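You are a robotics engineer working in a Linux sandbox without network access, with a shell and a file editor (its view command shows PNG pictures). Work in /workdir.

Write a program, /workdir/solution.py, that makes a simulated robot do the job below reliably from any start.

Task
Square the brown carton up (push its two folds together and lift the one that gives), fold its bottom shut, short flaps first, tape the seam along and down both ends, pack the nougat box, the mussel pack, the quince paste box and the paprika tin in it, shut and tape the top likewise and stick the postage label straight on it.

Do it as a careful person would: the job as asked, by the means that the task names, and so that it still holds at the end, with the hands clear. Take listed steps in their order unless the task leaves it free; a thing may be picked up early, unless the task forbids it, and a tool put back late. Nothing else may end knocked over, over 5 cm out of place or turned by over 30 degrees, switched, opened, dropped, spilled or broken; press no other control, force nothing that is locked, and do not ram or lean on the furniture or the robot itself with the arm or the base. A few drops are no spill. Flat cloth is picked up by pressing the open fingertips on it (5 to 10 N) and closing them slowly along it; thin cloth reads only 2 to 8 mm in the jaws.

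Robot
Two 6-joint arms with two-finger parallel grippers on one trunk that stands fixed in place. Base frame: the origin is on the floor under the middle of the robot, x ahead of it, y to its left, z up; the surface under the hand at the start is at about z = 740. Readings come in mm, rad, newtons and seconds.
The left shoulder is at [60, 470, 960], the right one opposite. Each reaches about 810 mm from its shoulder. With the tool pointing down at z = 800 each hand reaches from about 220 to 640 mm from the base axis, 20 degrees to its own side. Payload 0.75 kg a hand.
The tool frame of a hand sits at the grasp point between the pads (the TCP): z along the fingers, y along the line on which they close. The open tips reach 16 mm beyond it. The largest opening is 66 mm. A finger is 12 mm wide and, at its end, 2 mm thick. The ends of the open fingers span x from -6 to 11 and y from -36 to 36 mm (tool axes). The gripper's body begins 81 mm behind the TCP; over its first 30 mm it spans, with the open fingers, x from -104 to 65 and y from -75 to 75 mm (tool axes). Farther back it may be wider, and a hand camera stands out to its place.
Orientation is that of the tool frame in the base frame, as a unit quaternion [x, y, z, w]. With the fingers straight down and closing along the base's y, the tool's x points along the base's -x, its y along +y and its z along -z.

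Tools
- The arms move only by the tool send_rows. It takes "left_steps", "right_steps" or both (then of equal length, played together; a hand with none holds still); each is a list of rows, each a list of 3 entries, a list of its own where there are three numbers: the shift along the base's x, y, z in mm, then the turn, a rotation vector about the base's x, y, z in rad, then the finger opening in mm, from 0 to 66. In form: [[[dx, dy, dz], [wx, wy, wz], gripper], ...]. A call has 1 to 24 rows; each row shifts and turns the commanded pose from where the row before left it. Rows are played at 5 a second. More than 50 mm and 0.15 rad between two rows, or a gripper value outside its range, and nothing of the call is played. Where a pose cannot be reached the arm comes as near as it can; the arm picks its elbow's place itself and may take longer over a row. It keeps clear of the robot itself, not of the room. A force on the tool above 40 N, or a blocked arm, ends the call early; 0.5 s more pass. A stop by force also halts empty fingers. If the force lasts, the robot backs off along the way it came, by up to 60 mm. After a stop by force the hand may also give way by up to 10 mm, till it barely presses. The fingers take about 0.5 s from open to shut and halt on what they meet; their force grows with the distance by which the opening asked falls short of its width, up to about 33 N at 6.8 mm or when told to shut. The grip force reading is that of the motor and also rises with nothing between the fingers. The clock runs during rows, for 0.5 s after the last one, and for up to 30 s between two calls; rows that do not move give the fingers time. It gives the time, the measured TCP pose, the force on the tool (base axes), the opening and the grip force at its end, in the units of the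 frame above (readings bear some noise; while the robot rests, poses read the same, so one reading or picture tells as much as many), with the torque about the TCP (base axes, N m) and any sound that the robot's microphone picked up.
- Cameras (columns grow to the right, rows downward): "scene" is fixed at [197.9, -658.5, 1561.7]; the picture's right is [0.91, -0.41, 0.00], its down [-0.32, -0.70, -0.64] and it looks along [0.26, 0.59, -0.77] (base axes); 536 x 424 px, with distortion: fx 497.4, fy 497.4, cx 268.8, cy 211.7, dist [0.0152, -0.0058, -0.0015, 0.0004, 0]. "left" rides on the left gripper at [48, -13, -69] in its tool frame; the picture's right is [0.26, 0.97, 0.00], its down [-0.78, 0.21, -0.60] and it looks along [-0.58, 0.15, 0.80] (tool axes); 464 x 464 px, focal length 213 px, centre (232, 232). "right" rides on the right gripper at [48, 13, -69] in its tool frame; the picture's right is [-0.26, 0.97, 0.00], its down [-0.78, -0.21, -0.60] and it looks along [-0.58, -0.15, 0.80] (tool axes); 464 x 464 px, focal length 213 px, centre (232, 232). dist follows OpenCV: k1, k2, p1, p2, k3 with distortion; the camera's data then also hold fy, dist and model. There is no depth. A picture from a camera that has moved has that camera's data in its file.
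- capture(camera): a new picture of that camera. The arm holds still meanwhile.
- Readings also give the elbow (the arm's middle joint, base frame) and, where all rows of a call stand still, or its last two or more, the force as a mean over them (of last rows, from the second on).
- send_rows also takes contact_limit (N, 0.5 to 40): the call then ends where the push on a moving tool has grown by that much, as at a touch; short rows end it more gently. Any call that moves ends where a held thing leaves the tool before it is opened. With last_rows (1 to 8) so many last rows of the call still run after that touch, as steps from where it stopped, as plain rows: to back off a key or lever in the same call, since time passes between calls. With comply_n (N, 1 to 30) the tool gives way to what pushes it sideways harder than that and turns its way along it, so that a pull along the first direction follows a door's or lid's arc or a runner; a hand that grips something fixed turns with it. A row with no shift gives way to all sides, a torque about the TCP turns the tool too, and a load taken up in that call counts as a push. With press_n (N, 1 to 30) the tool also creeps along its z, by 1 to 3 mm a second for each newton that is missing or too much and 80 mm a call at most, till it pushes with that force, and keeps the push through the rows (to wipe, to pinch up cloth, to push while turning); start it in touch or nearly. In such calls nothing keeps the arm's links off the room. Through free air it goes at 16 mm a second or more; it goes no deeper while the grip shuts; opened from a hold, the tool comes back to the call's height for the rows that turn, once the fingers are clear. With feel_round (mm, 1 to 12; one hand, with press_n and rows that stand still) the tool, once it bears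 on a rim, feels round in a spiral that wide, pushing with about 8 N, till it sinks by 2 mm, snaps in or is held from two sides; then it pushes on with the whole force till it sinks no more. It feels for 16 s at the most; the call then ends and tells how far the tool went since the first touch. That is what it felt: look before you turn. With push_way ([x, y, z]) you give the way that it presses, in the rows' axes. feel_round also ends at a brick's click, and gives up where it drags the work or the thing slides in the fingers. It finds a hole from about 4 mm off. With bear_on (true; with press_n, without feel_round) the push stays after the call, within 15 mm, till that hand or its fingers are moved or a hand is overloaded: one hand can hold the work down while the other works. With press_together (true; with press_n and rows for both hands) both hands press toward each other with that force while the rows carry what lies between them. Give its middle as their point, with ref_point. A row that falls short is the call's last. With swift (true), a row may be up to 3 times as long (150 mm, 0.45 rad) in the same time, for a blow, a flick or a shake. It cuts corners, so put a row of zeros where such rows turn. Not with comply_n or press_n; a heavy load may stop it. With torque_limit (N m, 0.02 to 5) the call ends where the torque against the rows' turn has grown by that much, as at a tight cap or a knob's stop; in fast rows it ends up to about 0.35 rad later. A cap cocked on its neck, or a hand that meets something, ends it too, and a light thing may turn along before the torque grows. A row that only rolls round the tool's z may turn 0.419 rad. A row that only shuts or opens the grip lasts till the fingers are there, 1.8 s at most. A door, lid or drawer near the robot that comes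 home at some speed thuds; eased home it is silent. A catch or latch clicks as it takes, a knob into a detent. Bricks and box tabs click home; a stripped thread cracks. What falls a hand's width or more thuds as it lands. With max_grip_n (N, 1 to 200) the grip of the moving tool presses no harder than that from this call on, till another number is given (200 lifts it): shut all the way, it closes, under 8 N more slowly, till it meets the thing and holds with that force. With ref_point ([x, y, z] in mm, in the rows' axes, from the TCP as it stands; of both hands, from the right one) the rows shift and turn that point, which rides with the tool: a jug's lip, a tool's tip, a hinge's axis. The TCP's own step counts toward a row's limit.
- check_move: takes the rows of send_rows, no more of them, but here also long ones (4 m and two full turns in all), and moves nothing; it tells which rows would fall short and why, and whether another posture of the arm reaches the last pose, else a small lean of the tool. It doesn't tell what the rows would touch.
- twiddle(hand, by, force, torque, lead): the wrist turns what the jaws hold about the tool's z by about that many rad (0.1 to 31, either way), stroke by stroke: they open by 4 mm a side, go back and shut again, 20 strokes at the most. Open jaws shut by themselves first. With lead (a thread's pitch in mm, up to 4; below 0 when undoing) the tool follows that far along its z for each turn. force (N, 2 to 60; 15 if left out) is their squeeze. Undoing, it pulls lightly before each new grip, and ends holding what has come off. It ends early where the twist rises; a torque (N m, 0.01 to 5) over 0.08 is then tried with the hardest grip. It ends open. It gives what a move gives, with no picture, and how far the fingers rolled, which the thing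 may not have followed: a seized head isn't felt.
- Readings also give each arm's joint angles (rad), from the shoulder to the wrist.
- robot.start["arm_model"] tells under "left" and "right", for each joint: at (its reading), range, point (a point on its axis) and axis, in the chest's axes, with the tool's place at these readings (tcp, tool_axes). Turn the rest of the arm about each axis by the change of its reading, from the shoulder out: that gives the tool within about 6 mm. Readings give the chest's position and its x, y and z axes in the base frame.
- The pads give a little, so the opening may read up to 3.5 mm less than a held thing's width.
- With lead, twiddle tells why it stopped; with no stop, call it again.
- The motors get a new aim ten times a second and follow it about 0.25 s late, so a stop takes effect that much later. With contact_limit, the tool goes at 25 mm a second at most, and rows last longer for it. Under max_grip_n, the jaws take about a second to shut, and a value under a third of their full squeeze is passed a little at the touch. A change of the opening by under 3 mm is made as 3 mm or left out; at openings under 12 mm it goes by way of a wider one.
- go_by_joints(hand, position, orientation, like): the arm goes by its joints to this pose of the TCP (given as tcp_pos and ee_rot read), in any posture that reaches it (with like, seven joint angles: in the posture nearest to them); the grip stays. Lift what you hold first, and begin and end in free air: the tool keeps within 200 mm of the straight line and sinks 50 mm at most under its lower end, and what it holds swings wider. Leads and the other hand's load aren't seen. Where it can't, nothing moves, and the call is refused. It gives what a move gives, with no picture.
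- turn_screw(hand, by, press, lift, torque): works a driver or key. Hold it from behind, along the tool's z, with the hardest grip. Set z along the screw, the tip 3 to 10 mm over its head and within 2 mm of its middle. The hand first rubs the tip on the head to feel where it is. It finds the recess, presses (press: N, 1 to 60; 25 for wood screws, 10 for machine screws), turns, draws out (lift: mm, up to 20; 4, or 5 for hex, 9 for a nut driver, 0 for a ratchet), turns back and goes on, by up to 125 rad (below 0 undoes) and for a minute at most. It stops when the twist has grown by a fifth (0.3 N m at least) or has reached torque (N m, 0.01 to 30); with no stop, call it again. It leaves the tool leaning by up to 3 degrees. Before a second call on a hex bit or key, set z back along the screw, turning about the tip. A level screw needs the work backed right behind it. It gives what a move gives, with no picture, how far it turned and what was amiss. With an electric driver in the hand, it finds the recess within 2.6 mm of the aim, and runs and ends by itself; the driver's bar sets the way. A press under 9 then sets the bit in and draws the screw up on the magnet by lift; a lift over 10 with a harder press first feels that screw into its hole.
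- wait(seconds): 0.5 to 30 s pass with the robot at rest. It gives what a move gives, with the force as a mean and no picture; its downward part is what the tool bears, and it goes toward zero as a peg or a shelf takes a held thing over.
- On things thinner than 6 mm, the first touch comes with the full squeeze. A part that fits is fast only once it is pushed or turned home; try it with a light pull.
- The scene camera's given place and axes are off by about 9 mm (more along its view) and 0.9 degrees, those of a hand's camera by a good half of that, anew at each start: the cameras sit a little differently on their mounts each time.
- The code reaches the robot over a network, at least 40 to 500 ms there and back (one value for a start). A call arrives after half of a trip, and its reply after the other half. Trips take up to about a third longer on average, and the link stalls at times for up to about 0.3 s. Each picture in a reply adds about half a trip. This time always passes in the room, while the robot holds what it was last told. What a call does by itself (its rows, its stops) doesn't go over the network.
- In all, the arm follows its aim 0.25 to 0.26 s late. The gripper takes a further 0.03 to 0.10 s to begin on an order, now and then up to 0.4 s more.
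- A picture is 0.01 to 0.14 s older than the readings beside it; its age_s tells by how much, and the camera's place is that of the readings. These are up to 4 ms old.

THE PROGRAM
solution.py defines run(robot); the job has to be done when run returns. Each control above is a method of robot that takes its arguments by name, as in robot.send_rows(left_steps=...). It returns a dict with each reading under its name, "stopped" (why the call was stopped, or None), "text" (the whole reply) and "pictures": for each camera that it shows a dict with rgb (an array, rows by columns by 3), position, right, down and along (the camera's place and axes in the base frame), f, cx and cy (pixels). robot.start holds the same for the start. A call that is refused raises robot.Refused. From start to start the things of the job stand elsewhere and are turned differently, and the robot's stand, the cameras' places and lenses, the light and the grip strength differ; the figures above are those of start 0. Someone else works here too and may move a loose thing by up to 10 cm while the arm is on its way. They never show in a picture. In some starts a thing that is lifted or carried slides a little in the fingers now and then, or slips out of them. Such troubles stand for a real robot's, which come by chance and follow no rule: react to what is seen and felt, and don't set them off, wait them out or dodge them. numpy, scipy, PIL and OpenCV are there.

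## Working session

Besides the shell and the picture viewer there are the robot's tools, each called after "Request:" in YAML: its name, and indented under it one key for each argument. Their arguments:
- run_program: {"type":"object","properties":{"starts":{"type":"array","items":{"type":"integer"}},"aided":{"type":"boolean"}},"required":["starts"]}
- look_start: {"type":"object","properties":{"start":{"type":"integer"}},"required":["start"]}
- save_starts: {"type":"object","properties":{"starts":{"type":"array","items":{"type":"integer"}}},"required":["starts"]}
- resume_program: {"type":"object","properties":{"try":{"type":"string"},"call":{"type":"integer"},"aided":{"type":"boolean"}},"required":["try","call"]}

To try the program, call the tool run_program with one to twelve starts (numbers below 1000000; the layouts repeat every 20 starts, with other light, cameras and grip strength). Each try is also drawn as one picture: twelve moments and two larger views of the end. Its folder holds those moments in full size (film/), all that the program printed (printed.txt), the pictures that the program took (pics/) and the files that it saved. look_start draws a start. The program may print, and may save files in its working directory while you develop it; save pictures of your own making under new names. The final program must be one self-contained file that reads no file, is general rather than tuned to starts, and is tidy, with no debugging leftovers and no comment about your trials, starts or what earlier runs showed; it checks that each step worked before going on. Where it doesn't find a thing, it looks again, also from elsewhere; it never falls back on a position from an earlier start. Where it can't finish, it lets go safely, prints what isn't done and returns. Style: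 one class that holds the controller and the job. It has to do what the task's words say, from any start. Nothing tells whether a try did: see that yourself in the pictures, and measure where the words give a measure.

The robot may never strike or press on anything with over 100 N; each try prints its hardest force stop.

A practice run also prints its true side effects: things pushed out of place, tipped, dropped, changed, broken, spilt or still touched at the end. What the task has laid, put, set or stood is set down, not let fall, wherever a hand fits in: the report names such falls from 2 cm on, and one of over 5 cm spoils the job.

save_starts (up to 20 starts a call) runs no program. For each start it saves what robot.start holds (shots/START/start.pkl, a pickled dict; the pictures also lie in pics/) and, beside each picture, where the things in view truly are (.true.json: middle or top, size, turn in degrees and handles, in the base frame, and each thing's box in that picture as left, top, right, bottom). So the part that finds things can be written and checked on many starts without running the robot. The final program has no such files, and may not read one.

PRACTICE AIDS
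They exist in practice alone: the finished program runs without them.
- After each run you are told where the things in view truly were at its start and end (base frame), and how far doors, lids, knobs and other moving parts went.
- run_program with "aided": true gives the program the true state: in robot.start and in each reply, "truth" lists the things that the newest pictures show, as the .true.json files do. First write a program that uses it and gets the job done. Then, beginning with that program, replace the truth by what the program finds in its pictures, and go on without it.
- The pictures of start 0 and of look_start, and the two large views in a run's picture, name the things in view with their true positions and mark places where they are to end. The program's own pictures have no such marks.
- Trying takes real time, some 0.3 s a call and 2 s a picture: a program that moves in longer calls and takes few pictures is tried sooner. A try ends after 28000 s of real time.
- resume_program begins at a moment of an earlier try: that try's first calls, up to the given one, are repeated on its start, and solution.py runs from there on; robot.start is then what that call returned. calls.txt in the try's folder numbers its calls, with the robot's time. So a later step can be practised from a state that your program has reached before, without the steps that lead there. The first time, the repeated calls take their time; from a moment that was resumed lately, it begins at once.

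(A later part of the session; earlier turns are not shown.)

View /workdir/v/m.png

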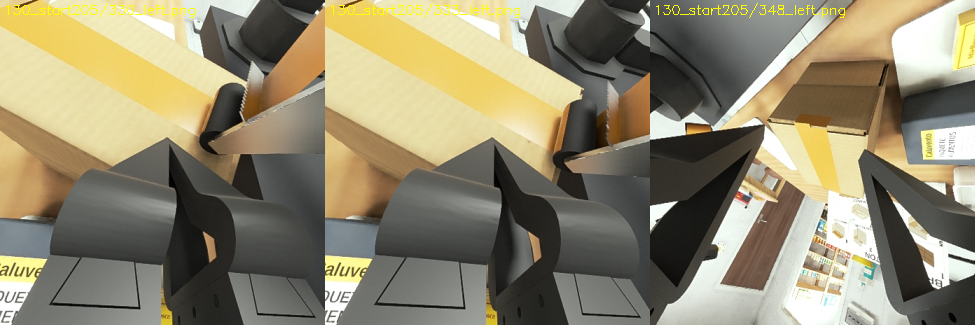

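```bash
cd /workdir && ls && wc -l src/*.py && cat src/60_shut.py
```

```text
__pycache__
build.py
ck1.py
ck2.py
ckl.py
core.py
crop.py
dev.py
dry.py
dryall.sh
e1.py
ed.py
fl.py
fl2.py
fl3.py
ft.py
fv.py
last.sh
lg.sh
lp.sh
mem.py
mkmap.py
mont.py
old
pics
q.py
runs
shots
solution.py
src
start0
stub_dev.py
sv.py
t10.py
t11.py
t11b.py
t12.py
t13.py
t14.py
t15.py
t16.py
t17.py
t18.py
t19.py
t19b.py
t19c.py
t20.py
t21.py
t22.py
t23.py
t24.py
t25.py
t26.py
t5.py
t6.py
t7.py
t8.py
t9.py
topview.py
tp.py
tv.py
v
vt.py
x_roll.py
x_t2.py
x_tape.py
x_var.py
    62 src/00_head.py
   172 src/10_math.py
   115 src/12_vision.py
   131 src/14_match.py
   205 src/15_carton.py
    67 src/16_shapes.py
    98 src/17_fit.py
   387 src/20_motion.py
   256 src/30_eyes.py
   125 src/35_handling.py
   136 src/40_places.py
   229 src/50_square.py
   305 src/60_shut.py
   191 src/70_pack.py
    74 src/80_label.py
    27 src/90_job.py
  2580 total
    # ------------------------------------------------------------------ shutting and taping an end

    def plan_crease(self, carton, index):
        """One finger sweeps a short flap in; then both pinch it against its wall, so that it stays down."""
        end = upper_end(carton)
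        upright, start = flap(carton, end, index, 0), min(carton.flaps[end, index], 50)
        axis = np.cross(upright.way, -upright.out)
        side, skew, late_skew, roll = grid([-15, 0, 15], [-20, 0, 20], [-30, -15, 0, 15, 30], [0, 180])
        path, gaps = [], []

        def add(point, tilt, gap, skew, flank=0):
            rot, normal = spin(axis, tilt) @ astride(upright, skew, roll), spin(axis, tilt) @ upright.out
            across = gap / 2 + 0.37 * flank + 2 * (flank > 0)
            path.append((point + np.outer(side, upright.along) + across * normal - (TIP[2] - flank) * rot[..., 2], rot))
            gaps.append(gap)

        for more, least, above, outside in ((0, -90, 45, 6), (0, -90, 10, 6), (10, 12, -8, 0), (20, 30, -8, 0),
                                            (22, 48, -6, 0), (24, 60, -4, 0)):
            f = flap(carton, end, index, max(start + more, least))
            add(f.hinge + BOARD * f.out + FLAP * f.way + above * Z + outside * upright.out, 42, OPEN, skew, 22)
        for angle, tilt, part, spare in ((75, 28, 0, 30), (90, 10, 0.3, 30), (105, -8, 0.7, 30), (122, -20, 1, 12),
                                         (137, -25, 1, 3), (152 if end == BOTTOM else 148, -25, 1, 0)):
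            f = flap(carton, end, index, angle)
            point = f.hinge + BOARD * f.out + (50 if angle < 100 else 46) * f.way
            gap = ((upright.hinge - point) @ upright.out + BOARD + spare) / np.cos(np.radians(tilt))
            add(point - 3 * Z * (angle < 110), tilt, min(OPEN, gap), skew + part * (late_skew - skew))
        for above, tilt in ((-5, -15), (25, -8), (85, -8)):
            add(upright.hinge - 40 * upright.out + above * Z, tilt, OPEN, late_skew)
        pos, rot = stacked(path)
        stroke = self.choose("right", pos, rot, (np.abs(skew) + np.abs(late_skew)) / 20 + np.abs(side) / 30, 14, -5,
                             opening=55, ignore=(f"carton flap {end}{index}",), touch=("carton wall",))
        return changed(stroke, gaps=gaps, opening=OPEN)

    def crease(self, index):
        stroke, end = self.plan_crease(self.carton, index), upper_end(self.carton)
        self.set_about(stroke)
        self.trace([stroke], [1])
        self.settle("right")
        self.trace([stroke], range(2, 9), 8)
        self.believe(changed(folded(self.carton, end, {index: 88}), angle=88.0))
        for j in (9, 10, 11):
            self.knead(stroke, j, stroke.gaps[j])
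        self.call("wait", seconds=4)
        self.trace([stroke], [12], 10, grips={"right": OPEN})
        self.trace([stroke], [13, 14])
        self.see_carton(loose=[end], shear=10 * (self.carton.flaps[BOTTOM, 4 - index] < 60))

    def plan_fold(self, carton):
        """Both hands lay the long flaps down together; the left one then goes on to hold them at the seam."""
        end, (top, ahead, left), strokes = upper_end(carton), lid(carton), []
        for hand, tilts, turns, best in (("left", [45, 52, 60, 68], [0, 15, 30], 60), ("right", [35, 45, 55], [-30, -15, 0], 45)):
            index, inward = long_sides(carton)[hand], heading(SIDE[hand] * left)
            rot, tilt, azimuth, _ = tool_options(tilts, inward + vec(*turns))
            start = min(carton.flaps[end, index], 60)
            pos = [on_flap(flap(carton, end, index, angle), 1, rot) - 4 * Z * (angle == 90)
                   for angle in np.r_[start - 20, start - 20, np.linspace(start, 90, 10)]]
            pos[0] = pos[0] - 50 * rot[..., 2] + 20 * Z
            if hand == "left":
                pos.append(pos[-1] + 13 * Z)
                pos += [touching(top - 50 * ahead + aside * left + above * Z, Z, rot)
                        for aside, above in ((-18, 11), (-18, 0), (-18, 17), (52, 17), (52, 0), (80, 60))]
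            else:
                pos.append(pos[-1] + 90 * Z - 40 * left)
            strokes.append(self.choose(hand, np.stack(pos, 1), rot[:, None], np.abs(tilt - best) / 10 + np.abs(azimuth - inward) / 40,
                                       12, 0, opening=0, ignore=(f"carton flap {end}",), touch=("carton wall",)))
        return strokes

    def fold_and_hold(self):
        """Shuts the long flaps and leaves the left hand bearing on them; gives that hand's stroke."""
        end, (left, right) = upper_end(self.carton), self.plan_fold(self.carton)
        self.set_about(right, left)
        self.trace([left, right], [1], 20)
        self.trace([left, right], range(2, 12), 10, pushes=dict.fromkeys(SIDE, -3 * Z))
        self.press({"right": -16 * Z})
        self.trace([left], [12, 13, 14], 10)
        self.press({"left": -ANCHOR * Z, "right": np.zeros(3)})
        self.believe(changed(folded(self.carton, end, dict.fromkeys(range(4), 90)), angle=90.0))
        self.trace([right], [12])
        carton = self.see_carton(loose={end} - self.taped, hands=["right"])
        if carton.flaps[end, [FRONT, BACK]].min() < 72:
            raise RuntimeError("the long flaps did not shut")
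        self.believe(folded(carton, end, dict.fromkeys(range(4), 90)))
        return left

    def plan_gun(self):
        place = self.things["gun"].place
        aside, veer, nod = grid(np.arange(-8, 9, 2), [-15, 0, 15], [-15, 0, 15])
        path = [(placed(GUN_GRIP, place) + vec(*off),
                 spin(Z, place[3] + aside + part * veer) @ spin(Y, part * nod) @ gun_hold())
                for off, part in (((-10, 0, 100), 1), ((-3, 0, 40), 0), ((0, 0, 0), 0), ((0, 0, 20), 0), ((0, 0, 120), 1))]
        return self.choose("right", *stacked(path), np.abs(aside) / 1.5 + (np.abs(veer) + np.abs(nod)) / 15, least=-35,
                           opening=60, touch=("gun", "board of gun"))

    def take_gun(self):
        self.grasp("gun", self.approach("gun", self.plan_gun), GUN_WIDTH, 200, gun_load())
        self.point["right"] = (ROLLER - GUN_GRIP) @ gun_hold()

    def plan_tape(self, carton):
        marks = [(HALF_LONG + 40, 40, 0), (HALF_LONG + 30, -55, 0), (HALF_LONG + 12, 0, 0), (30, 12, 15), (-10, 12, 28),
                 (-40, 12, 42), (-70, 12, 52), (-HALF_LONG, 12, 61), (-HALF_LONG - 18, -38, 61), (-HALF_LONG - 12, -38, 48),
                 (-HALF_LONG - 35, -34, 40)]
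        pos, rot = (np.array([column]) for column in zip(*(gun_pose(carton, *mark) for mark in marks)))
        load, self.load["right"] = self.load["right"], gun_load()
        try:
            return self.choose("right", pos, rot, least=-5, opening=GUN_WIDTH, ignore=("carton", "gun"))
        finally:
            self.load["right"] = load

    def roll_to(self, *marks, step=8.0, push=None):
        """Moves the gun's roller through marks along the seam, above the lid and of lean."""
        self.glide({"right": [gun_pose(self.carton, *mark) for mark in marks]}, step,
                   pushes=None if push is None else {"right": -push * Z})

    def start_tape(self):
        """Rolls the tape up the far wall and onto the lid. The arm and the grip give way, so the roller is led well within the wall."""
        edge, (top, ahead, _), firm = HALF_LONG, lid(self.carton), 20 + self.firmer
        self.begin(self.plan_tape(self.carton), busy=("left",))
        self.roll_to((edge + 30, -49, 0), step=20)
        self.settle("right")
        self.heard = ""
        self.roll_to((edge + 14, -49, 0), (edge - firm, -41, 0), step=4)
        self.roll_to((edge - firm, 8, 0), (edge - firm, 16, 2))
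        for above in (24, 30, 36, 42):
            self.roll_to((edge - 22, above, 4), step=4)
            if (self.tip("right") - top) @ ahead < edge - 15 and self.gap("right") < GUN_WIDTH + 0.7:
                break
        self.roll_to((edge - 27, above, 6))
        self.roll_to((edge - 28, 9, 8), step=4, push=6)
        if "rip" not in self.heard:
            self.roll_to((edge - 20, 60, 8), push=0)
            self.firmer = min(self.firmer + 4, 8)
            raise RuntimeError("the tape did not take")

    def run_tape(self, holding):
        """Rolls the tape on along the seam to the near edge.

        As the gun leans, it gives in the grip, and the hand sinks by as much as the roller lags.
        """
        self.roll_to((30, 9, 15), step=12)
        level = self.tip("right")[2]
        self.taped.add(upper_end(self.carton))
        self.press({"left": np.zeros(3)}, 2)
        self.trace([holding], [15, 16, 17], 12)
        self.press({"left": -ANCHOR * Z}, 3)
        self.roll_to((-10, 9, 28), (-40, 9, 42), (18 - HALF_LONG, 9, 58), step=12, push=5)
        lag = 0.8 * np.clip(level - self.tip("right")[2], 0, 20)
        self.roll_to((6 - HALF_LONG - lag, 9, 61), step=5, push=3)
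        self.end_tape(level)
        self.press({"left": np.zeros(3)}, 2)
        self.trace([holding], [18])

    def end_tape(self, level):
        """Rolls the tape down the near wall and cuts it; level is the roller's height on the lid.

        The gun droops by as much as it pries the jaws apart. The roller would catch on the near flap's
        crease, so it only dabs the tape on there and sets in again below.
        """
        edge, (top, ahead, _) = HALF_LONG, lid(self.carton)
        self.roll_to((-edge - 18, 22, 61), step=5, push=0)
        droop = 2 + 10 * np.clip(self.gap("right") - GUN_WIDTH, 0, 1.2)
        rim = np.clip(4 + level + droop - self.tip("right")[2], -4, 26)
        self.roll_to((-edge - 18, rim, 61), step=5)
        self.heard = ""
        for firm in (8, 13, 18, 23):
            self.roll_to((firm - edge, rim, 61), step=4)
            if "rip" in self.heard or (self.tip("right") - top) @ ahead < firm - edge - 15:
                break
        self.roll_to((-edge - 15, rim, 61), (-edge - 15, rim - 10, 61), (firm + 2 - edge, rim - 10, 61), step=4)
        self.roll_to((firm + 2 - edge, rim - 38, 61), (firm + 4 - edge, rim - 38, 48), (-edge - 35, -30, 40))
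        self.shift("right", vec(-10, 0, 110))

    def tape_cover(self):
        """The shares of the seam's halves and of the end walls' rims that show tape, as seen from both ends."""
        top, ahead, left = lid(self.carton)
        views = [self.peek("right", top + way * HALF_LONG * ahead, heading(way * ahead - 0.7 * left), 40, 200) for way in (1, -1)]
        return tape_shares(self.carton, upper_end(self.carton), views)

    def seal(self):
        holding = self.fold_and_hold()
        for tries_left in (2, 1, 0):
            try:
                self.take_gun()
                self.start_tape()
                break
            except RuntimeError:
                if not tries_left or not self.push["left"].any():
                    raise
                self.withdraw("right")
                if "right" in self.held:
                    self.put_back("right")
        self.run_tape(holding)
        self.put_back("right")
        self.see_carton()
        if min(self.tape_cover(), default=1) < 0.7:
            self.firmer = min(self.firmer + 4, 8)
            raise RuntimeError("the tape does not reach down both ends")
        self.sealed.add(upper_end(self.carton))

    def shut(self, end):
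        """Folds an end shut, short flaps first, and tapes it."""
        def begun():
            return self.carton.flaps[end, [FRONT, BACK]].max() > 25

        def whole_plan(carton):
            down = folded(changed(carton, angle=90.0), end, {LEFT: 88, RIGHT: 88})
            self.imagine(down)
            strokes = [self.plan_tape(down), *self.plan_fold(down)]
            if not begun():
                strokes += [self.plan_crease(folded(down, end, {index: 0}), index) for index in (RIGHT, LEFT)]
            shut = folded(down, end, dict.fromkeys(range(4), 90))
            next_plan = self.plan_turn if end == BOTTOM else lambda there: [self.plan_label(there)]
            return strokes + [Record(strain=min(self.strain(next_plan, shut), 12) / 2)]

        self.bring(whole_plan, self.carry, (375, -165, -20))
        for _ in range(10):
            flaps = self.carton.flaps[end]
            if self.strain(whole_plan, self.carton) == np.inf:
                self.bring(whole_plan, self.drag if flaps[[FRONT, BACK]].min() > 75 else self.carry, (375, -165, -20))
            elif not begun() and flaps[[RIGHT, LEFT]].min() < 78:
                self.attempt(self.crease, RIGHT if flaps[RIGHT] < 78 else LEFT)
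            else:
                self.attempt(self.seal)
            if end in self.sealed:
                return
        raise RuntimeError("the end is not shut and taped")

    # ------------------------------------------------------------------ turning the carton over

    def plan_turn(self, carton):
        """The hands squeeze the long walls near the open end; the right one rolls the carton over about the left one's tip.

        Right fingers that dip steeply slide on the wall, and a left arm that is stretched far cannot lift.
        """
        across = carton.rot[:, 2] * np.sign(carton.rot[1, 2])
        ahead, first = np.cross(across, Z), 0 if carton.rot[2, 1] < -0.7 else 90
        ways = [-1, 1] if first == 0 else [np.sign(np.cross(carton.rot[:, 1], Z) @ across)]
        pivot, rooms = carton.pos + 23 * carton.rot[:, 1], np.full(len(ways), np.inf)
        marks = [(pivot + 60 * Z, 30, first), (pivot, 12, first), (pivot, 0, first), (pivot + 12 * Z, 0, first)]
        for angle in range(first, 181, 15):
            swept = np.array([(carton_points(carton) - pivot) @ spin(across, way * (angle - first)).T for way in ways])
            height = max(16 - swept[..., 2].min(), np.interp(angle, (0, 90, 180), (120, 148, 120)))
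            marks.append((vec(*pivot[:2], self.table + height), 0, angle))
            rooms = np.minimum(rooms, self.room_for(marks[-1][0] + swept))
        low = marks[-1][0] - 52 * Z
        marks += [(low, 0, 180), (low + 20 * Z, 14, 180), (low + 65 * Z, 40, 180)]
        rot, tilt, azimuth, roll = tool_options([45, 52, 60, 68], heading(-across) + vec(-15, 0, 15, 30),
                                                [0, 30, 60, 120, 150, 180, 210, 240, 300, 330])
        pos = np.stack([touching(centre + (HALF_WIDE + off) * across, across, rot) for centre, off, _ in marks], 1)
        cost = leaning_on("left", rot, across, 0) + np.abs(tilt - 55) / 12 + np.abs(azimuth - heading(-across)) / 30
        cost += np.maximum(norm((pos[:, 2] - HAND / 2 * rot[..., 2] - shoulder("left"))[:, :2]) - 600, 0) / 3
        left = self.choose("left", pos, rot[:, None], cost, opening=0, ignore=("carton",))
        early, late, aside, k, roll = grid([8, 15, 25, 35], [8, 15, 25, 35], [-20, 0, 20], range(len(ways)), [0, 180])
        way, path, cost = np.array(ways)[k], [], np.where(rooms > 10, np.maximum(28 - rooms, 0) / 4, np.inf)[k]
        for centre, off, angle in marks:
            tips = spin(across, way * angle) @ ahead
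            dip = np.tan(np.radians((early if angle < 90 else late) * abs(np.cos(np.radians(angle)))))
            fingers = across - np.outer(dip, Z) + np.outer(np.tan(np.radians(aside * np.sin(np.radians(angle)))), ahead)
            rot = frame(fingers - tips * (fingers * tips).sum(-1, keepdims=True), y=tips) @ spin(Z, roll)
            path.append((touching(centre - (HALF_WIDE + off) * across, -across, rot, OPEN), rot))
        pos, rot = stacked(path)
        cost = cost + leaning_on("right", rot, -across, OPEN).max(-1) + (early + late + np.abs(aside)) / 20
        cost += 12 * (early > 15) + 4 * (late > 15)
        right = self.choose("right", pos, rot, cost, ignore=("carton",))
        return [left, changed(right, rolled=[set_on(turned(carton, spin(across, way[right.index] * (angle - first)), pivot), self.table)
                                             for angle in range(180, first, -90)])]

    def roll_over(self):
        start, strokes = self.carton, self.plan_turn(self.carton)
        across, last = start.rot[:, 2] * np.sign(start.rot[1, 2]), len(strokes[0].pos) - 1
        upright, *midway = strokes[1].rolled
        self.set_about(*strokes)
        self.trace(strokes, [1])
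        self.settle(*SIDE)
        self.trace(strokes, [2], 5)
        self.press({hand: 18 * SIDE[hand] * across for hand in SIDE})
        for stroke in strokes:
            stroke.pos += across * ((self.pose(stroke.hand)[0] - self.goal(stroke.hand)[0]) @ across)
        self.believe(upright)
        for j in range(3, last - 2):
            strokes[1].pos[j, 2] += np.clip(self.held_up()[0], -20, 0)  # a right hand that is higher bears the left one down
            self.trace(strokes, [j], 12)
            if sum(SIDE[h] * (self.pose(h)[0] - self.goal(h)[0]) @ across for h in SIDE) > 22:
                self.press({hand: np.zeros(3) for hand in SIDE})
                self.glide({h: [(self.goal(h)[0] - 30 * SIDE[h] * across, self.goal(h)[1])] for h in SIDE})
                raise RuntimeError("the carton slid from the hands")
        self.lower(strokes[0].pos[last - 2, 2])
        self.press({hand: np.zeros(3) for hand in SIDE})
        self.trace(strokes, [last - 1, last])
        self.see_anyhow(start, *midway)

    def lower(self, lowest):
        """Lowers both hands until the table takes what they hold; fingers driven on down a wall would jam."""
        self.sink(SIDE, 8, pushes={hand: 0.7 * self.push[hand] for hand in SIDE})
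        free = self.held_up()
        while self.goal("left")[0][2] > lowest and (self.held_up() - free).min() < 3 and (self.held_up() - free).max() < 7:
            free = np.minimum(free, self.held_up())
            self.sink(SIDE, 4)

    def turn_over(self):
        for _ in range(5):
            if self.carton.rot[2, 1] > 0.9:
                return
            self.bring(self.plan_turn, self.drag, (385, -170, -3), slack=5)
            self.attempt(self.roll_over)
        raise RuntimeError("the carton does not stand on its bottom")
```

```bash
cd /workdir && cat src/00_head.py src/17_fit.py src/80_label.py src/90_job.py src/35_handling.py
```

```text
"""Squares up a flat carton, shuts and tapes its bottom, packs it, seals it and labels it.

Lengths are in mm and poses are true poses in the base frame: the joint readings plus
offsets that the program finds from its own pictures.
"""
import itertools
from contextlib import suppress
from types import SimpleNamespace as Record

import cv2
import numpy as np
from scipy.sparse.csgraph import dijkstra
from scipy.spatial.transform import Rotation

X, Y, Z = np.eye(3)
SIDE = {"left": -1.0, "right": 1.0}
OTHER = {"left": "right", "right": "left"}
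CAMERAS = ("left", "right", "scene")
TABLE = 740.0

# The arms.
LOW = np.array([-3.054, -1.815, 0.035, -3.054, -1.832, -3.054])
HIGH = np.array([3.054, 1.221, 3.106, 3.054, 2.199, 3.054])
UPPER_ARM, ELBOW_BEND, FOREARM, HAND = np.hypot(300, 60), np.arctan2(60, 300), 300.0, 199.7
STIFFNESS = np.array([200.0, 300.0, 300.0, 100.0, 100.0, 30.0])
JOINT_COST = np.array([1.5, 1.5, 1.2, 0.6, 0.7, 0.5])
TIP = np.array([0.0, 0.0, 16.0])
# The balls (x, y, z, radius) round a hand that the robot keeps clear of its own body.
SHELL = np.array([(0, 0, -32, 49), (0, 45, -80, 31), (0, -45, -80, 31), (-85, 0, -112, 28), (42, 0, -86, 22),
                  (0, 0, -150, 25), (0, 0, -200, 25)], float)
OPEN = 66.0
ANCHOR = 24.0  # the force with which one hand holds the carton down while the other tapes it

# The first look round: where each hand's camera goes, the spot of the table it looks at, and its roll.
SURVEY = {"left": [(350, 0, 1000, 450, 200, 0), (300, 400, 1050, 400, 150, -30), (300, 0, 1000, 400, -200, -30),
                   (330, 100, 1120, 560, 0, 0), (380, 50, 1000, 400, -150, 150), (350, 50, 1000, 400, 200, 150),
                   (380, 220, 1120, 450, 100, 120), (500, 350, 1000, 450, 200, 30), (250, 100, 1000, 450, 200, 90),
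                   (330, 250, 1150, 480, 150, 0)],
          "right": [(350, 0, 1000, 450, -200, 0), (400, -150, 1000, 500, 50, 30), (350, -100, 1000, 400, 100, 150),
                    (350, -150, 1000, 500, 0, -120), (250, -350, 1000, 450, -450, 120),
                    (500, -400, 1050, 400, -200, -90), (480, -300, 1000, 400, -500, -90),
                    (250, -600, 1050, 450, -500, 30), (330, -450, 1130, 500, -400, -60), (330, -200, 1130, 520, -200, 0)]}

# The carton: its inner size, its flaps and its board. Walls go front, right, back, left; ends go bottom, top.
LENGTH, WIDTH, FLAP, BOARD = 210.0, 145.0, 73.0, 3.7
FRONT, RIGHT, BACK, LEFT = range(4)
BOTTOM, TOP = range(2)
HINGE = (48.5, 45.0, 48.5, 45.0)
HALF_LONG, HALF_WIDE = LENGTH / 2 + BOARD, WIDTH / 2 + BOARD
LIKELY, SURE = 0.26, 0.33  # how well its edges show where the carton is taken to be

# The other things: sizes, and the tones (with their spread) that they show against white.
GOODS = {"nougat box": ((135, 52, 22), "cream"), "mussel pack": ((100, 56, 28), "blue"),
         "quince paste box": ((70, 50, 36), "yellow"), "paprika tin": ((48, 38, 66), "red")}
SLOTS = {"nougat box": (-63, 0), "mussel pack": (65, 0), "quince paste box": (0, 28), "paprika tin": (0, -40)}
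LABEL, FEEDER, BOARDS, TRAY = (114, 76), (118, 120, 75), ("goods", "gun"), 8.0
GUN_GRIP, GUN_WIDTH, ROLLER = np.array([-52.0, -18.0, -9.0]), 21.7, np.array([141.5, -50.5, 0.0])
COLOURS = {"wood": ((-0.37, 0.25, 0.33), (0.4, 0.06, 0.08)), "card": ((-0.24, 0.16, 0.32), (0.4, 0.04, 0.07)),
           "white": ((0.1, 0, 0), (0.3, 0.04, 0.05)), "cream": ((0, 0.055, 0.11), (0.4, 0.055, 0.065)),
           "blue": ((-0.65, -0.43, -0.4), (0.6, 0.25, 0.22)), "yellow": ((-0.1, 0.11, 1.1), (0.5, 0.12, 0.45)),
           "red": ((-0.8, 0.98, 0.28), (0.6, 0.33, 0.35)), "orange": ((-0.5, 0.37, 0.72), (0.5, 0.12, 0.25)),
           "slate": ((-0.85, -0.05, -0.09), (0.4, 0.07, 0.09))}


def carton_shape(carton):
    """The edges of a carton as it is folded, with its origin below its middle at zero height."""
    carton, edges = changed(carton, pos=carton.pos * Z), []
    for index in range(4):
        w = wall(carton, index)
        corners = w.middle + np.outer([-0.5, 0.5, 0.5, -0.5], w.along * w.length)
        corners += np.outer([-1, -1, 1, 1], carton.rot[:, 1] * HINGE[index])
        edges += [strokes(corners + face, np.roll(corners, 1, 0) + face, 14) for face in (0, BOARD * w.out)]
        edges += [flap_edges(carton, end, index, rim=carton.flaps[end, index] < 80 or index % 2) for end in (BOTTOM, TOP)]
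    return Record(boxes=list(carton_boxes(carton).values()), edges=np.vstack(edges), spots=np.zeros((0, 9)))


def flap_edges(carton, end, index, angle=None, rim=True):
    """The edges of both faces of a flap; the rim of a long flap that is shut may lie under tape."""
    f = flap(carton, end, index, angle)
    root = f.hinge + np.outer((-0.5, 0.5), f.along * f.length)
    edge = root + FLAP * f.way
    starts, ends = np.array([root[0], edge[1], edge[0]][:2 + rim]), np.array([edge[0], root[1], edge[1]][:2 + rim])
    return np.vstack([strokes(starts + face, ends + face, 14) for face in (0, BOARD * f.out)])


def fit_flaps(carton, end, views):
    """The carton with the flaps of one end at the angles at which their edges show best; no flap folds itself far in."""
    for index in (FRONT, BACK, RIGHT, LEFT):
        if index % 2 and carton.flaps[end, [FRONT, BACK]].max() > 35:
            break
        angles = np.arange(-69, np.clip(carton.flaps[end, index] + 55, 55, 100), 3.0)
        edges = np.array([flap_edges(carton, end, index, angle) for angle in angles])
        others = [b for name, b in carton_boxes(carton).items() if name != f"carton flap {end}{index}"]
        score = 0.07 * np.exp(-((angles - carton.flaps[end, index]) / 20) ** 2)
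        for view in views:
            votes, known = edge_votes(view, edges[..., :3], edges[..., 3:], 1)
            score += ((votes - 0.15 * known) * ~hidden(edges[..., :3], view.pos, others)).mean(-1) / len(views)
        carton = folded(carton, end, {index: angles[np.argmax(score)]})
    return carton


def tape_shares(carton, end, views):
    """For each half of an end's seam and each end wall's rim that is in sight, the share that is warmer than the card beside it."""
    along, up, across = carton.rot.T * [[1], [2 * end - 1], [1]]
    top, boxes, shares = carton.pos + up * (HINGE[FRONT] + BOARD / 2), carton_boxes(carton).values(), []
    for way in (along, -along):
        for line, out in ((top + np.outer(np.linspace(5, HALF_LONG - 5, 12), way), up),
                          (top + HALF_LONG * way - np.outer(np.linspace(9, 34, 6), up), way)):
            points, seen = line + np.outer([-6, 0, 6, -58, 58], across)[:, None], []
            for view in views:
                pixels = project(view, points)
                known = (sample(view.clear, pixels) > 0.99) & ~hidden(points + 2 * out, view.pos, boxes)
                warmth = sample(view.tone, pixels)[..., 1:].sum(-1)
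                if known[:3].mean() > 0.4 and known[3:].any() and unit(view.pos - line[0]) @ out > 0.25:
                    seen.append((warmth[:3][known[:3]] > np.median(warmth[3:][known[3:]]) + 0.09).mean())
            shares += sorted(seen)[-1:]
    return shares


def fit_carton(guess, views, reach=24.0, swing=12.0, loose=(), shear=0.0):
    """The carton that fits the views best near a guess, and how well it fits.

    Where one of the ends in loose is up, its flaps may stand at other angles than guessed. The
    folds may be off by up to shear degrees.
    """
    def at(carton, place):
        return changed(turned(carton, spin(Z, place[3])), pos=place[:3] + carton.pos * Z)

    def polish(carton, first):
        fit = refine(carton_shape(carton), vec(*carton.pos[:2], 0, 0), views, first=first)
        return changed(at(carton, fit.place), score=fit.edge)

    def sheared(carton, by):
        lowest = carton_points(carton)[:, 2].min()
        carton = changed(carton, angle=carton.angle + by)
        carton = turned(carton, spin(Z, by / 3 * carton.rot[2, 1]))
        return changed(carton, pos=carton.pos + (lowest - carton_points(carton)[:, 2].min()) * Z)

    shifts, starts = np.arange(-reach, reach + 1, 8.0), []
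    places = np.column_stack(grid(guess.pos[0] + shifts, guess.pos[1] + shifts, [0], np.arange(-swing, swing + 1, 4.0)))
    places = places[norm(places[:, :2] - guess.pos[:2]) < reach + 6]
    for by in np.arange(-(shear // 10), shear // 10 + 1) * 10:
        carton = sheared(guess, by)
        shape = carton_shape(carton)
        shape.edges = shape.edges[::3]
        edge = agreement(shape, places, views, 0, vec(*guess.pos[:2], 0, 0))[0]
        for _ in range(3):
            place = places[np.argmax(edge)]
            starts.append((edge.max(), at(carton, place)))
            edge[(norm(places[:, :2] - place[:2]) < 14) & (np.abs(places[:, 3] - place[3]) < 9)] = -1
    fits = []
    for _, carton in sorted(starts, key=lambda start: -start[0])[:3]:
        carton = polish(carton, 0)
        for step in (4.0, 1.5):
            if upper_end(guess) in loose and abs(guess.rot[2, 1]) > 0.9:
                carton = fit_flaps(changed(carton, flaps=guess.flaps), upper_end(guess), views)
            carton = max([polish(sheared(carton, by), 1) for by in ((0, -step, step) if shear else (0,))],
                         key=lambda fit: fit.score)
        fits.append(carton)
    return max(fits, key=lambda fit: fit.score)
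    # ------------------------------------------------------------------ labelling

    def plan_label(self, carton):
        """Pinches a corner of the label's free end and lays it lengthwise on a long flap, hanging end first."""
        (top, ahead, left), place = lid(carton), self.things["label"].place
        azimuth, roll, yaw, along, steeper = grid([-75, -65, -55, -45, 45, 55, 65, 75], [0, 180], [0, 180],
                                                  [-32, -16, 0, 16, 32], [0, 7, 14])
        taking, laying = (frame(tilted(65 - part * steeper, azimuth), y=Z) @ spin(Z, roll) for part in (0, 1))
        side, back = np.outer(-np.sign(azimuth), Y), -unit(taking[..., 2] * [1, 1, 0])
        corner = (13 - LABEL[0] / 2) * X + (LABEL[1] / 2 - 15) * side
        path = [(placed(corner - taking @ TIP + off, place), spin(Z, place[3]) @ taking) for off in
                (60 * back + 35 * Z, 32 * back, 0, 10 * Z - 15 * X, 130 * Z - 30 * X)]
        turning = spin(Z, heading(ahead) + yaw)
        middle = top + (turning @ (31 * side + np.outer(along, X))[..., None])[..., 0]
        offs = [z * Z - inward * unit(corner) for z, inward in ((120, 16), (85, 16), (65, 16), (45, 10), (25, 4), (10, 1), (0, 0))]
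        path += [(middle + 3 * Z + (turning @ (corner - laying @ TIP + off)[..., None])[..., 0], turning @ laying)
                 for off in offs + [35 * back + 2 * Z, 65 * back + 60 * Z]]
        cost = (75 - np.abs(azimuth)) / 10 + np.abs(along) / 12 + steeper / 4
        stroke = self.easiest(lambda hand: self.choose(hand, *stacked(path), cost, 8, -5, leap=[4], opening=20,
                                                       ignore=("label",), touch=("carton",)))
        if not stroke:
            raise RuntimeError("no hand can take the label to the carton")
        return changed(stroke, opening=26, place=vec(*middle[stroke.index], heading(ahead) + yaw[stroke.index]))

    def lay_label(self):
        stroke = self.approach("label", lambda: self.plan_label(self.carton))
        self.check_carton([self.snapshot(camera) for camera in CAMERAS])
        hand, (place, rot) = stroke.hand, (self.things["label"].place, stroke.rot[2])
        hanging = box((place[:3] - 35 * Z - stroke.pos[2]) @ rot, (90, LABEL[1], 70), rot.T @ spin(Z, place[3]))
        self.grasp("label", stroke, 0, 200, fill(hanging, 20))
        self.travel(hand, stroke.q[5], pace=0.4)
        self.settle(hand)
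        self.trace([stroke], range(6, 12), 6)
        self.let_go(hand, 12)
        self.trace([stroke], [12], 5)
        self.trace([stroke], [13])
        self.things["label"] = Record(shape=label_shape("card"), place=stroke.place)
        self.see_carton()
        self.find_again("label")

    def plan_dab(self):
        """A fingertip presses the label down spot by spot, from its middle outward."""
        place = self.things["label"].place
        marks = [(x, y, z) for x in (0, 24, 48, -24, -48) for y in (0, -28, 28) for z in (12, 0)]
        points = placed(np.array([(0, 0, 70)] + marks + [(0, 0, 70)], float), place)
        rot, tilt, _, _ = tool_options([10, 25, 40], place[3] + vec(-90, 90))
        pos = np.stack([touching(point, Z, rot) for point in points], 1)
        return self.choose("right", pos, rot[:, None], tilt / 20, opening=0, touch=("carton", "label"))

    def dab(self):
        stroke = self.plan_dab()
        self.begin(stroke)
        for j in range(1, len(stroke.pos) - 1, 2):
            self.trace([stroke], [j])
            self.trace([stroke], [j + 1], 6, pushes={"right": -4 * Z})
            self.trace([stroke], [j], pushes={"right": np.zeros(3)})
        self.trace([stroke], [-1])
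        self.see_carton()
        self.find_again("label")

    def labelled(self):
        off = np.abs((self.things["label"].place[:3] - self.carton.pos) @ self.carton.rot[:, ::2])
        return (off < (HALF_LONG, HALF_WIDE)).all()

    def stick_label(self):
        for _ in range(4):
            if not self.labelled():
                self.bring(lambda carton: [self.plan_label(carton)], self.drag, (370, -130, -10), (35, 60, 15), 5)
                self.attempt(self.lay_label)
        if not self.labelled():
            raise RuntimeError("the label is not on the carton")
        self.attempt(self.dab)
        if abs(wrap(self.things["label"].place[3] - heading(lid(self.carton)[1]), 180)) > 8:
            raise RuntimeError("the label sits askew")
    # ------------------------------------------------------------------ the job

    def steps(self):
        return {"looking over the table": self.survey,
                "squaring the carton up": self.square_up,
                "shutting and taping its bottom": lambda: self.shut(BOTTOM),
                "turning it over": self.turn_over,
                "packing it": self.pack,
                "shutting and taping its top": lambda: self.shut(TOP),
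                "sticking the label on": self.stick_label}

    def work(self):
        steps = self.steps()
        try:
            for name in list(steps):
                steps[name]()
                del steps[name]
        except self.troubles as trouble:
            print(f"Stopped, as {trouble}. Not done: {', '.join(steps)}.")
        self.free_hands()
        for hand in SIDE:
            with suppress(*self.troubles):
                self.rest(hand)


def run(robot):
    Packer(robot).work()
    # ------------------------------------------------------------------ taking things and letting go
    # A stroke that takes a thing begins: over it, close to it, at it, lifted a little, lifted clear.

    def approach(self, name, plan):
        """Brings a hand close to a thing, with a last look on the way; gives the stroke that plan made for it."""
        for _ in range(4):
            stroke = plan()
            self.begin(stroke, busy=self.pushing())
            moved = self.spot(name, [self.snapshot(stroke.hand)])
            if moved is None:
                self.find_again(name)
            elif moved < 15:
                stroke, before = plan(), stroke
                if stroke.hand == before.hand and np.abs(stroke.q[0] - before.q[0]).max() < 0.6:
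                    self.trace([stroke], [1])
                    self.settle(stroke.hand, tolerance=1.5)
                    return stroke
        raise RuntimeError(f"the {name} cannot be got at")

    def set_about(self, *strokes):
        """Takes hands to the starts of strokes at the carton, and makes sure that it has stayed where it was."""
        self.begin(*strokes)
        self.settle(*(stroke.hand for stroke in strokes))
        self.check_carton([self.snapshot(camera) for camera in CAMERAS])

    def knead(self, stroke, mark, gap, step=8.0):
        """Goes on to a waypoint while the fingers close on a flap that slides between them."""
        for _ in range(3):
            try:
                self.trace([stroke], [mark], step, grips={"right": gap})
                return
            except RuntimeError as stop:
                if "left the tool" not in str(stop):
                    raise

    def pinch_flap(self):
        self.set_grip("right", 0, max_grip_n=200)
        if not 0.8 < self.gap("right") < 8:
            self.set_grip("right", 36)
            raise RuntimeError("the flap was missed")

    def grasp(self, name, stroke, width, force, balls):
        """Goes on to a thing, grips it and lifts it."""
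        hand = stroke.hand
        self.trace([stroke], [2], 10)
        if (stroke.pos[2] - self.pose(hand)[0]) @ unit(stroke.pos[2] - stroke.pos[1]) > 9:
            raise RuntimeError(f"the fingers did not get round the {name}")
        self.settle(hand)
        self.set_grip(hand, 0, 5, max_grip_n=force)
        if abs(self.gap(hand) - width) > 4.5:
            self.set_grip(hand, stroke.opening)
            raise RuntimeError(f"the {name} was missed")
        self.held[hand], self.load[hand] = name, balls
        if name != "gun" or name not in self.homes:
            self.homes[name] = stroke, self.things[name]
        self.world = {key: b for key, b in self.world.items() if not key.startswith(name)}
        self.trace([stroke], [3], 6)
        self.trace([stroke], [4], 15)

    def let_go(self, hand, opening):
        self.set_grip(hand, opening, 4)
        self.unload(hand)

    def unload(self, hand):
        self.load[hand], self.point[hand] = np.zeros((0, 4)), TIP
        return self.held.pop(hand)

    def put_back(self, hand):
        """Sets what a hand holds down where it was taken from; the gun, where it lay at first."""
        name = self.held[hand]
        stroke, thing = self.homes[name]
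        self.travel(hand, stroke.q[4], pace=0.7)
        self.trace([stroke], [3])
        self.settle(hand)
        self.glide({hand: [(stroke.pos[2] - 3 * Z, stroke.rot[2])]}, 6)
        self.let_go(hand, stroke.opening)
        self.note(name, thing.shape, thing.place)
        self.trace([stroke], [1, 0])

    def withdraw(self, hand):
        """Stops a hand pushing or pinching, and backs it off by the freest way."""
        if self.push[hand].any():
            self.press({hand: np.zeros(3)}, 2)
        if hand not in self.held:
            self.point[hand] = TIP
        if hand not in self.held and self.gap(hand) > 1.5 and self.grip[hand] < OPEN:
            self.set_grip(hand, min(self.gap(hand) + 25, OPEN))
        pos, rot = self.goal(hand)
        if self.clearance(hand, self.joints(hand)) > 30:
            return
        back = -rot[:, 2]
        ways = unit(np.array([Z, back, Z + back, Z + 2 * back * [1, 1, 0], 3 * Z + back]))
        q = inverse(hand, pos + ways[:, None] * np.linspace(5, 70, 14)[:, None], np.broadcast_to(rot, (5, 14, 3, 3)),
                    self.aim[hand][4] + self.offset[hand][4] < 0)
        room = self.clearance(hand, np.nan_to_num(q))
        merit = np.where(np.isnan(q).any((1, 2)), -np.inf, (room + 4 * np.minimum(room, 0)).mean(-1) + 6 * ways[:, 2])
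        self.shift(hand, 70 * ways[np.argmax(merit)], step=15)

    def free_hands(self):
        """Gets both hands clear and empty; gives the things that have slipped from them, and where."""
        for hand in self.held:
            with suppress(*self.troubles):
                self.set_grip(hand, 0, 8)
        lost = [(self.tip(hand), self.unload(hand)) for hand in self.emptied()]
        for step in (self.withdraw, self.withdraw, self.put_back):
            for hand in ("right", "left"):
                if step == self.withdraw or hand in self.held:
                    with suppress(*self.troubles):
                        step(hand)
        return lost

    def attempt(self, step, *arguments):
        """Tries a step; where it fails, frees the hands and looks how things stand.

        A step for which no way was found makes the plans from then on accept a little less room.
        """
        before, readings = self.carton, self.now
        try:
            step(*arguments)
        except self.troubles as trouble:
            print(f"{step.__name__}: {trouble}")
            self.daring = min(self.daring + 3 * (self.now is readings), 9)
            for point, name in self.free_hands():
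                self.find_again(name, point)
            self.see_anyhow(before)
```

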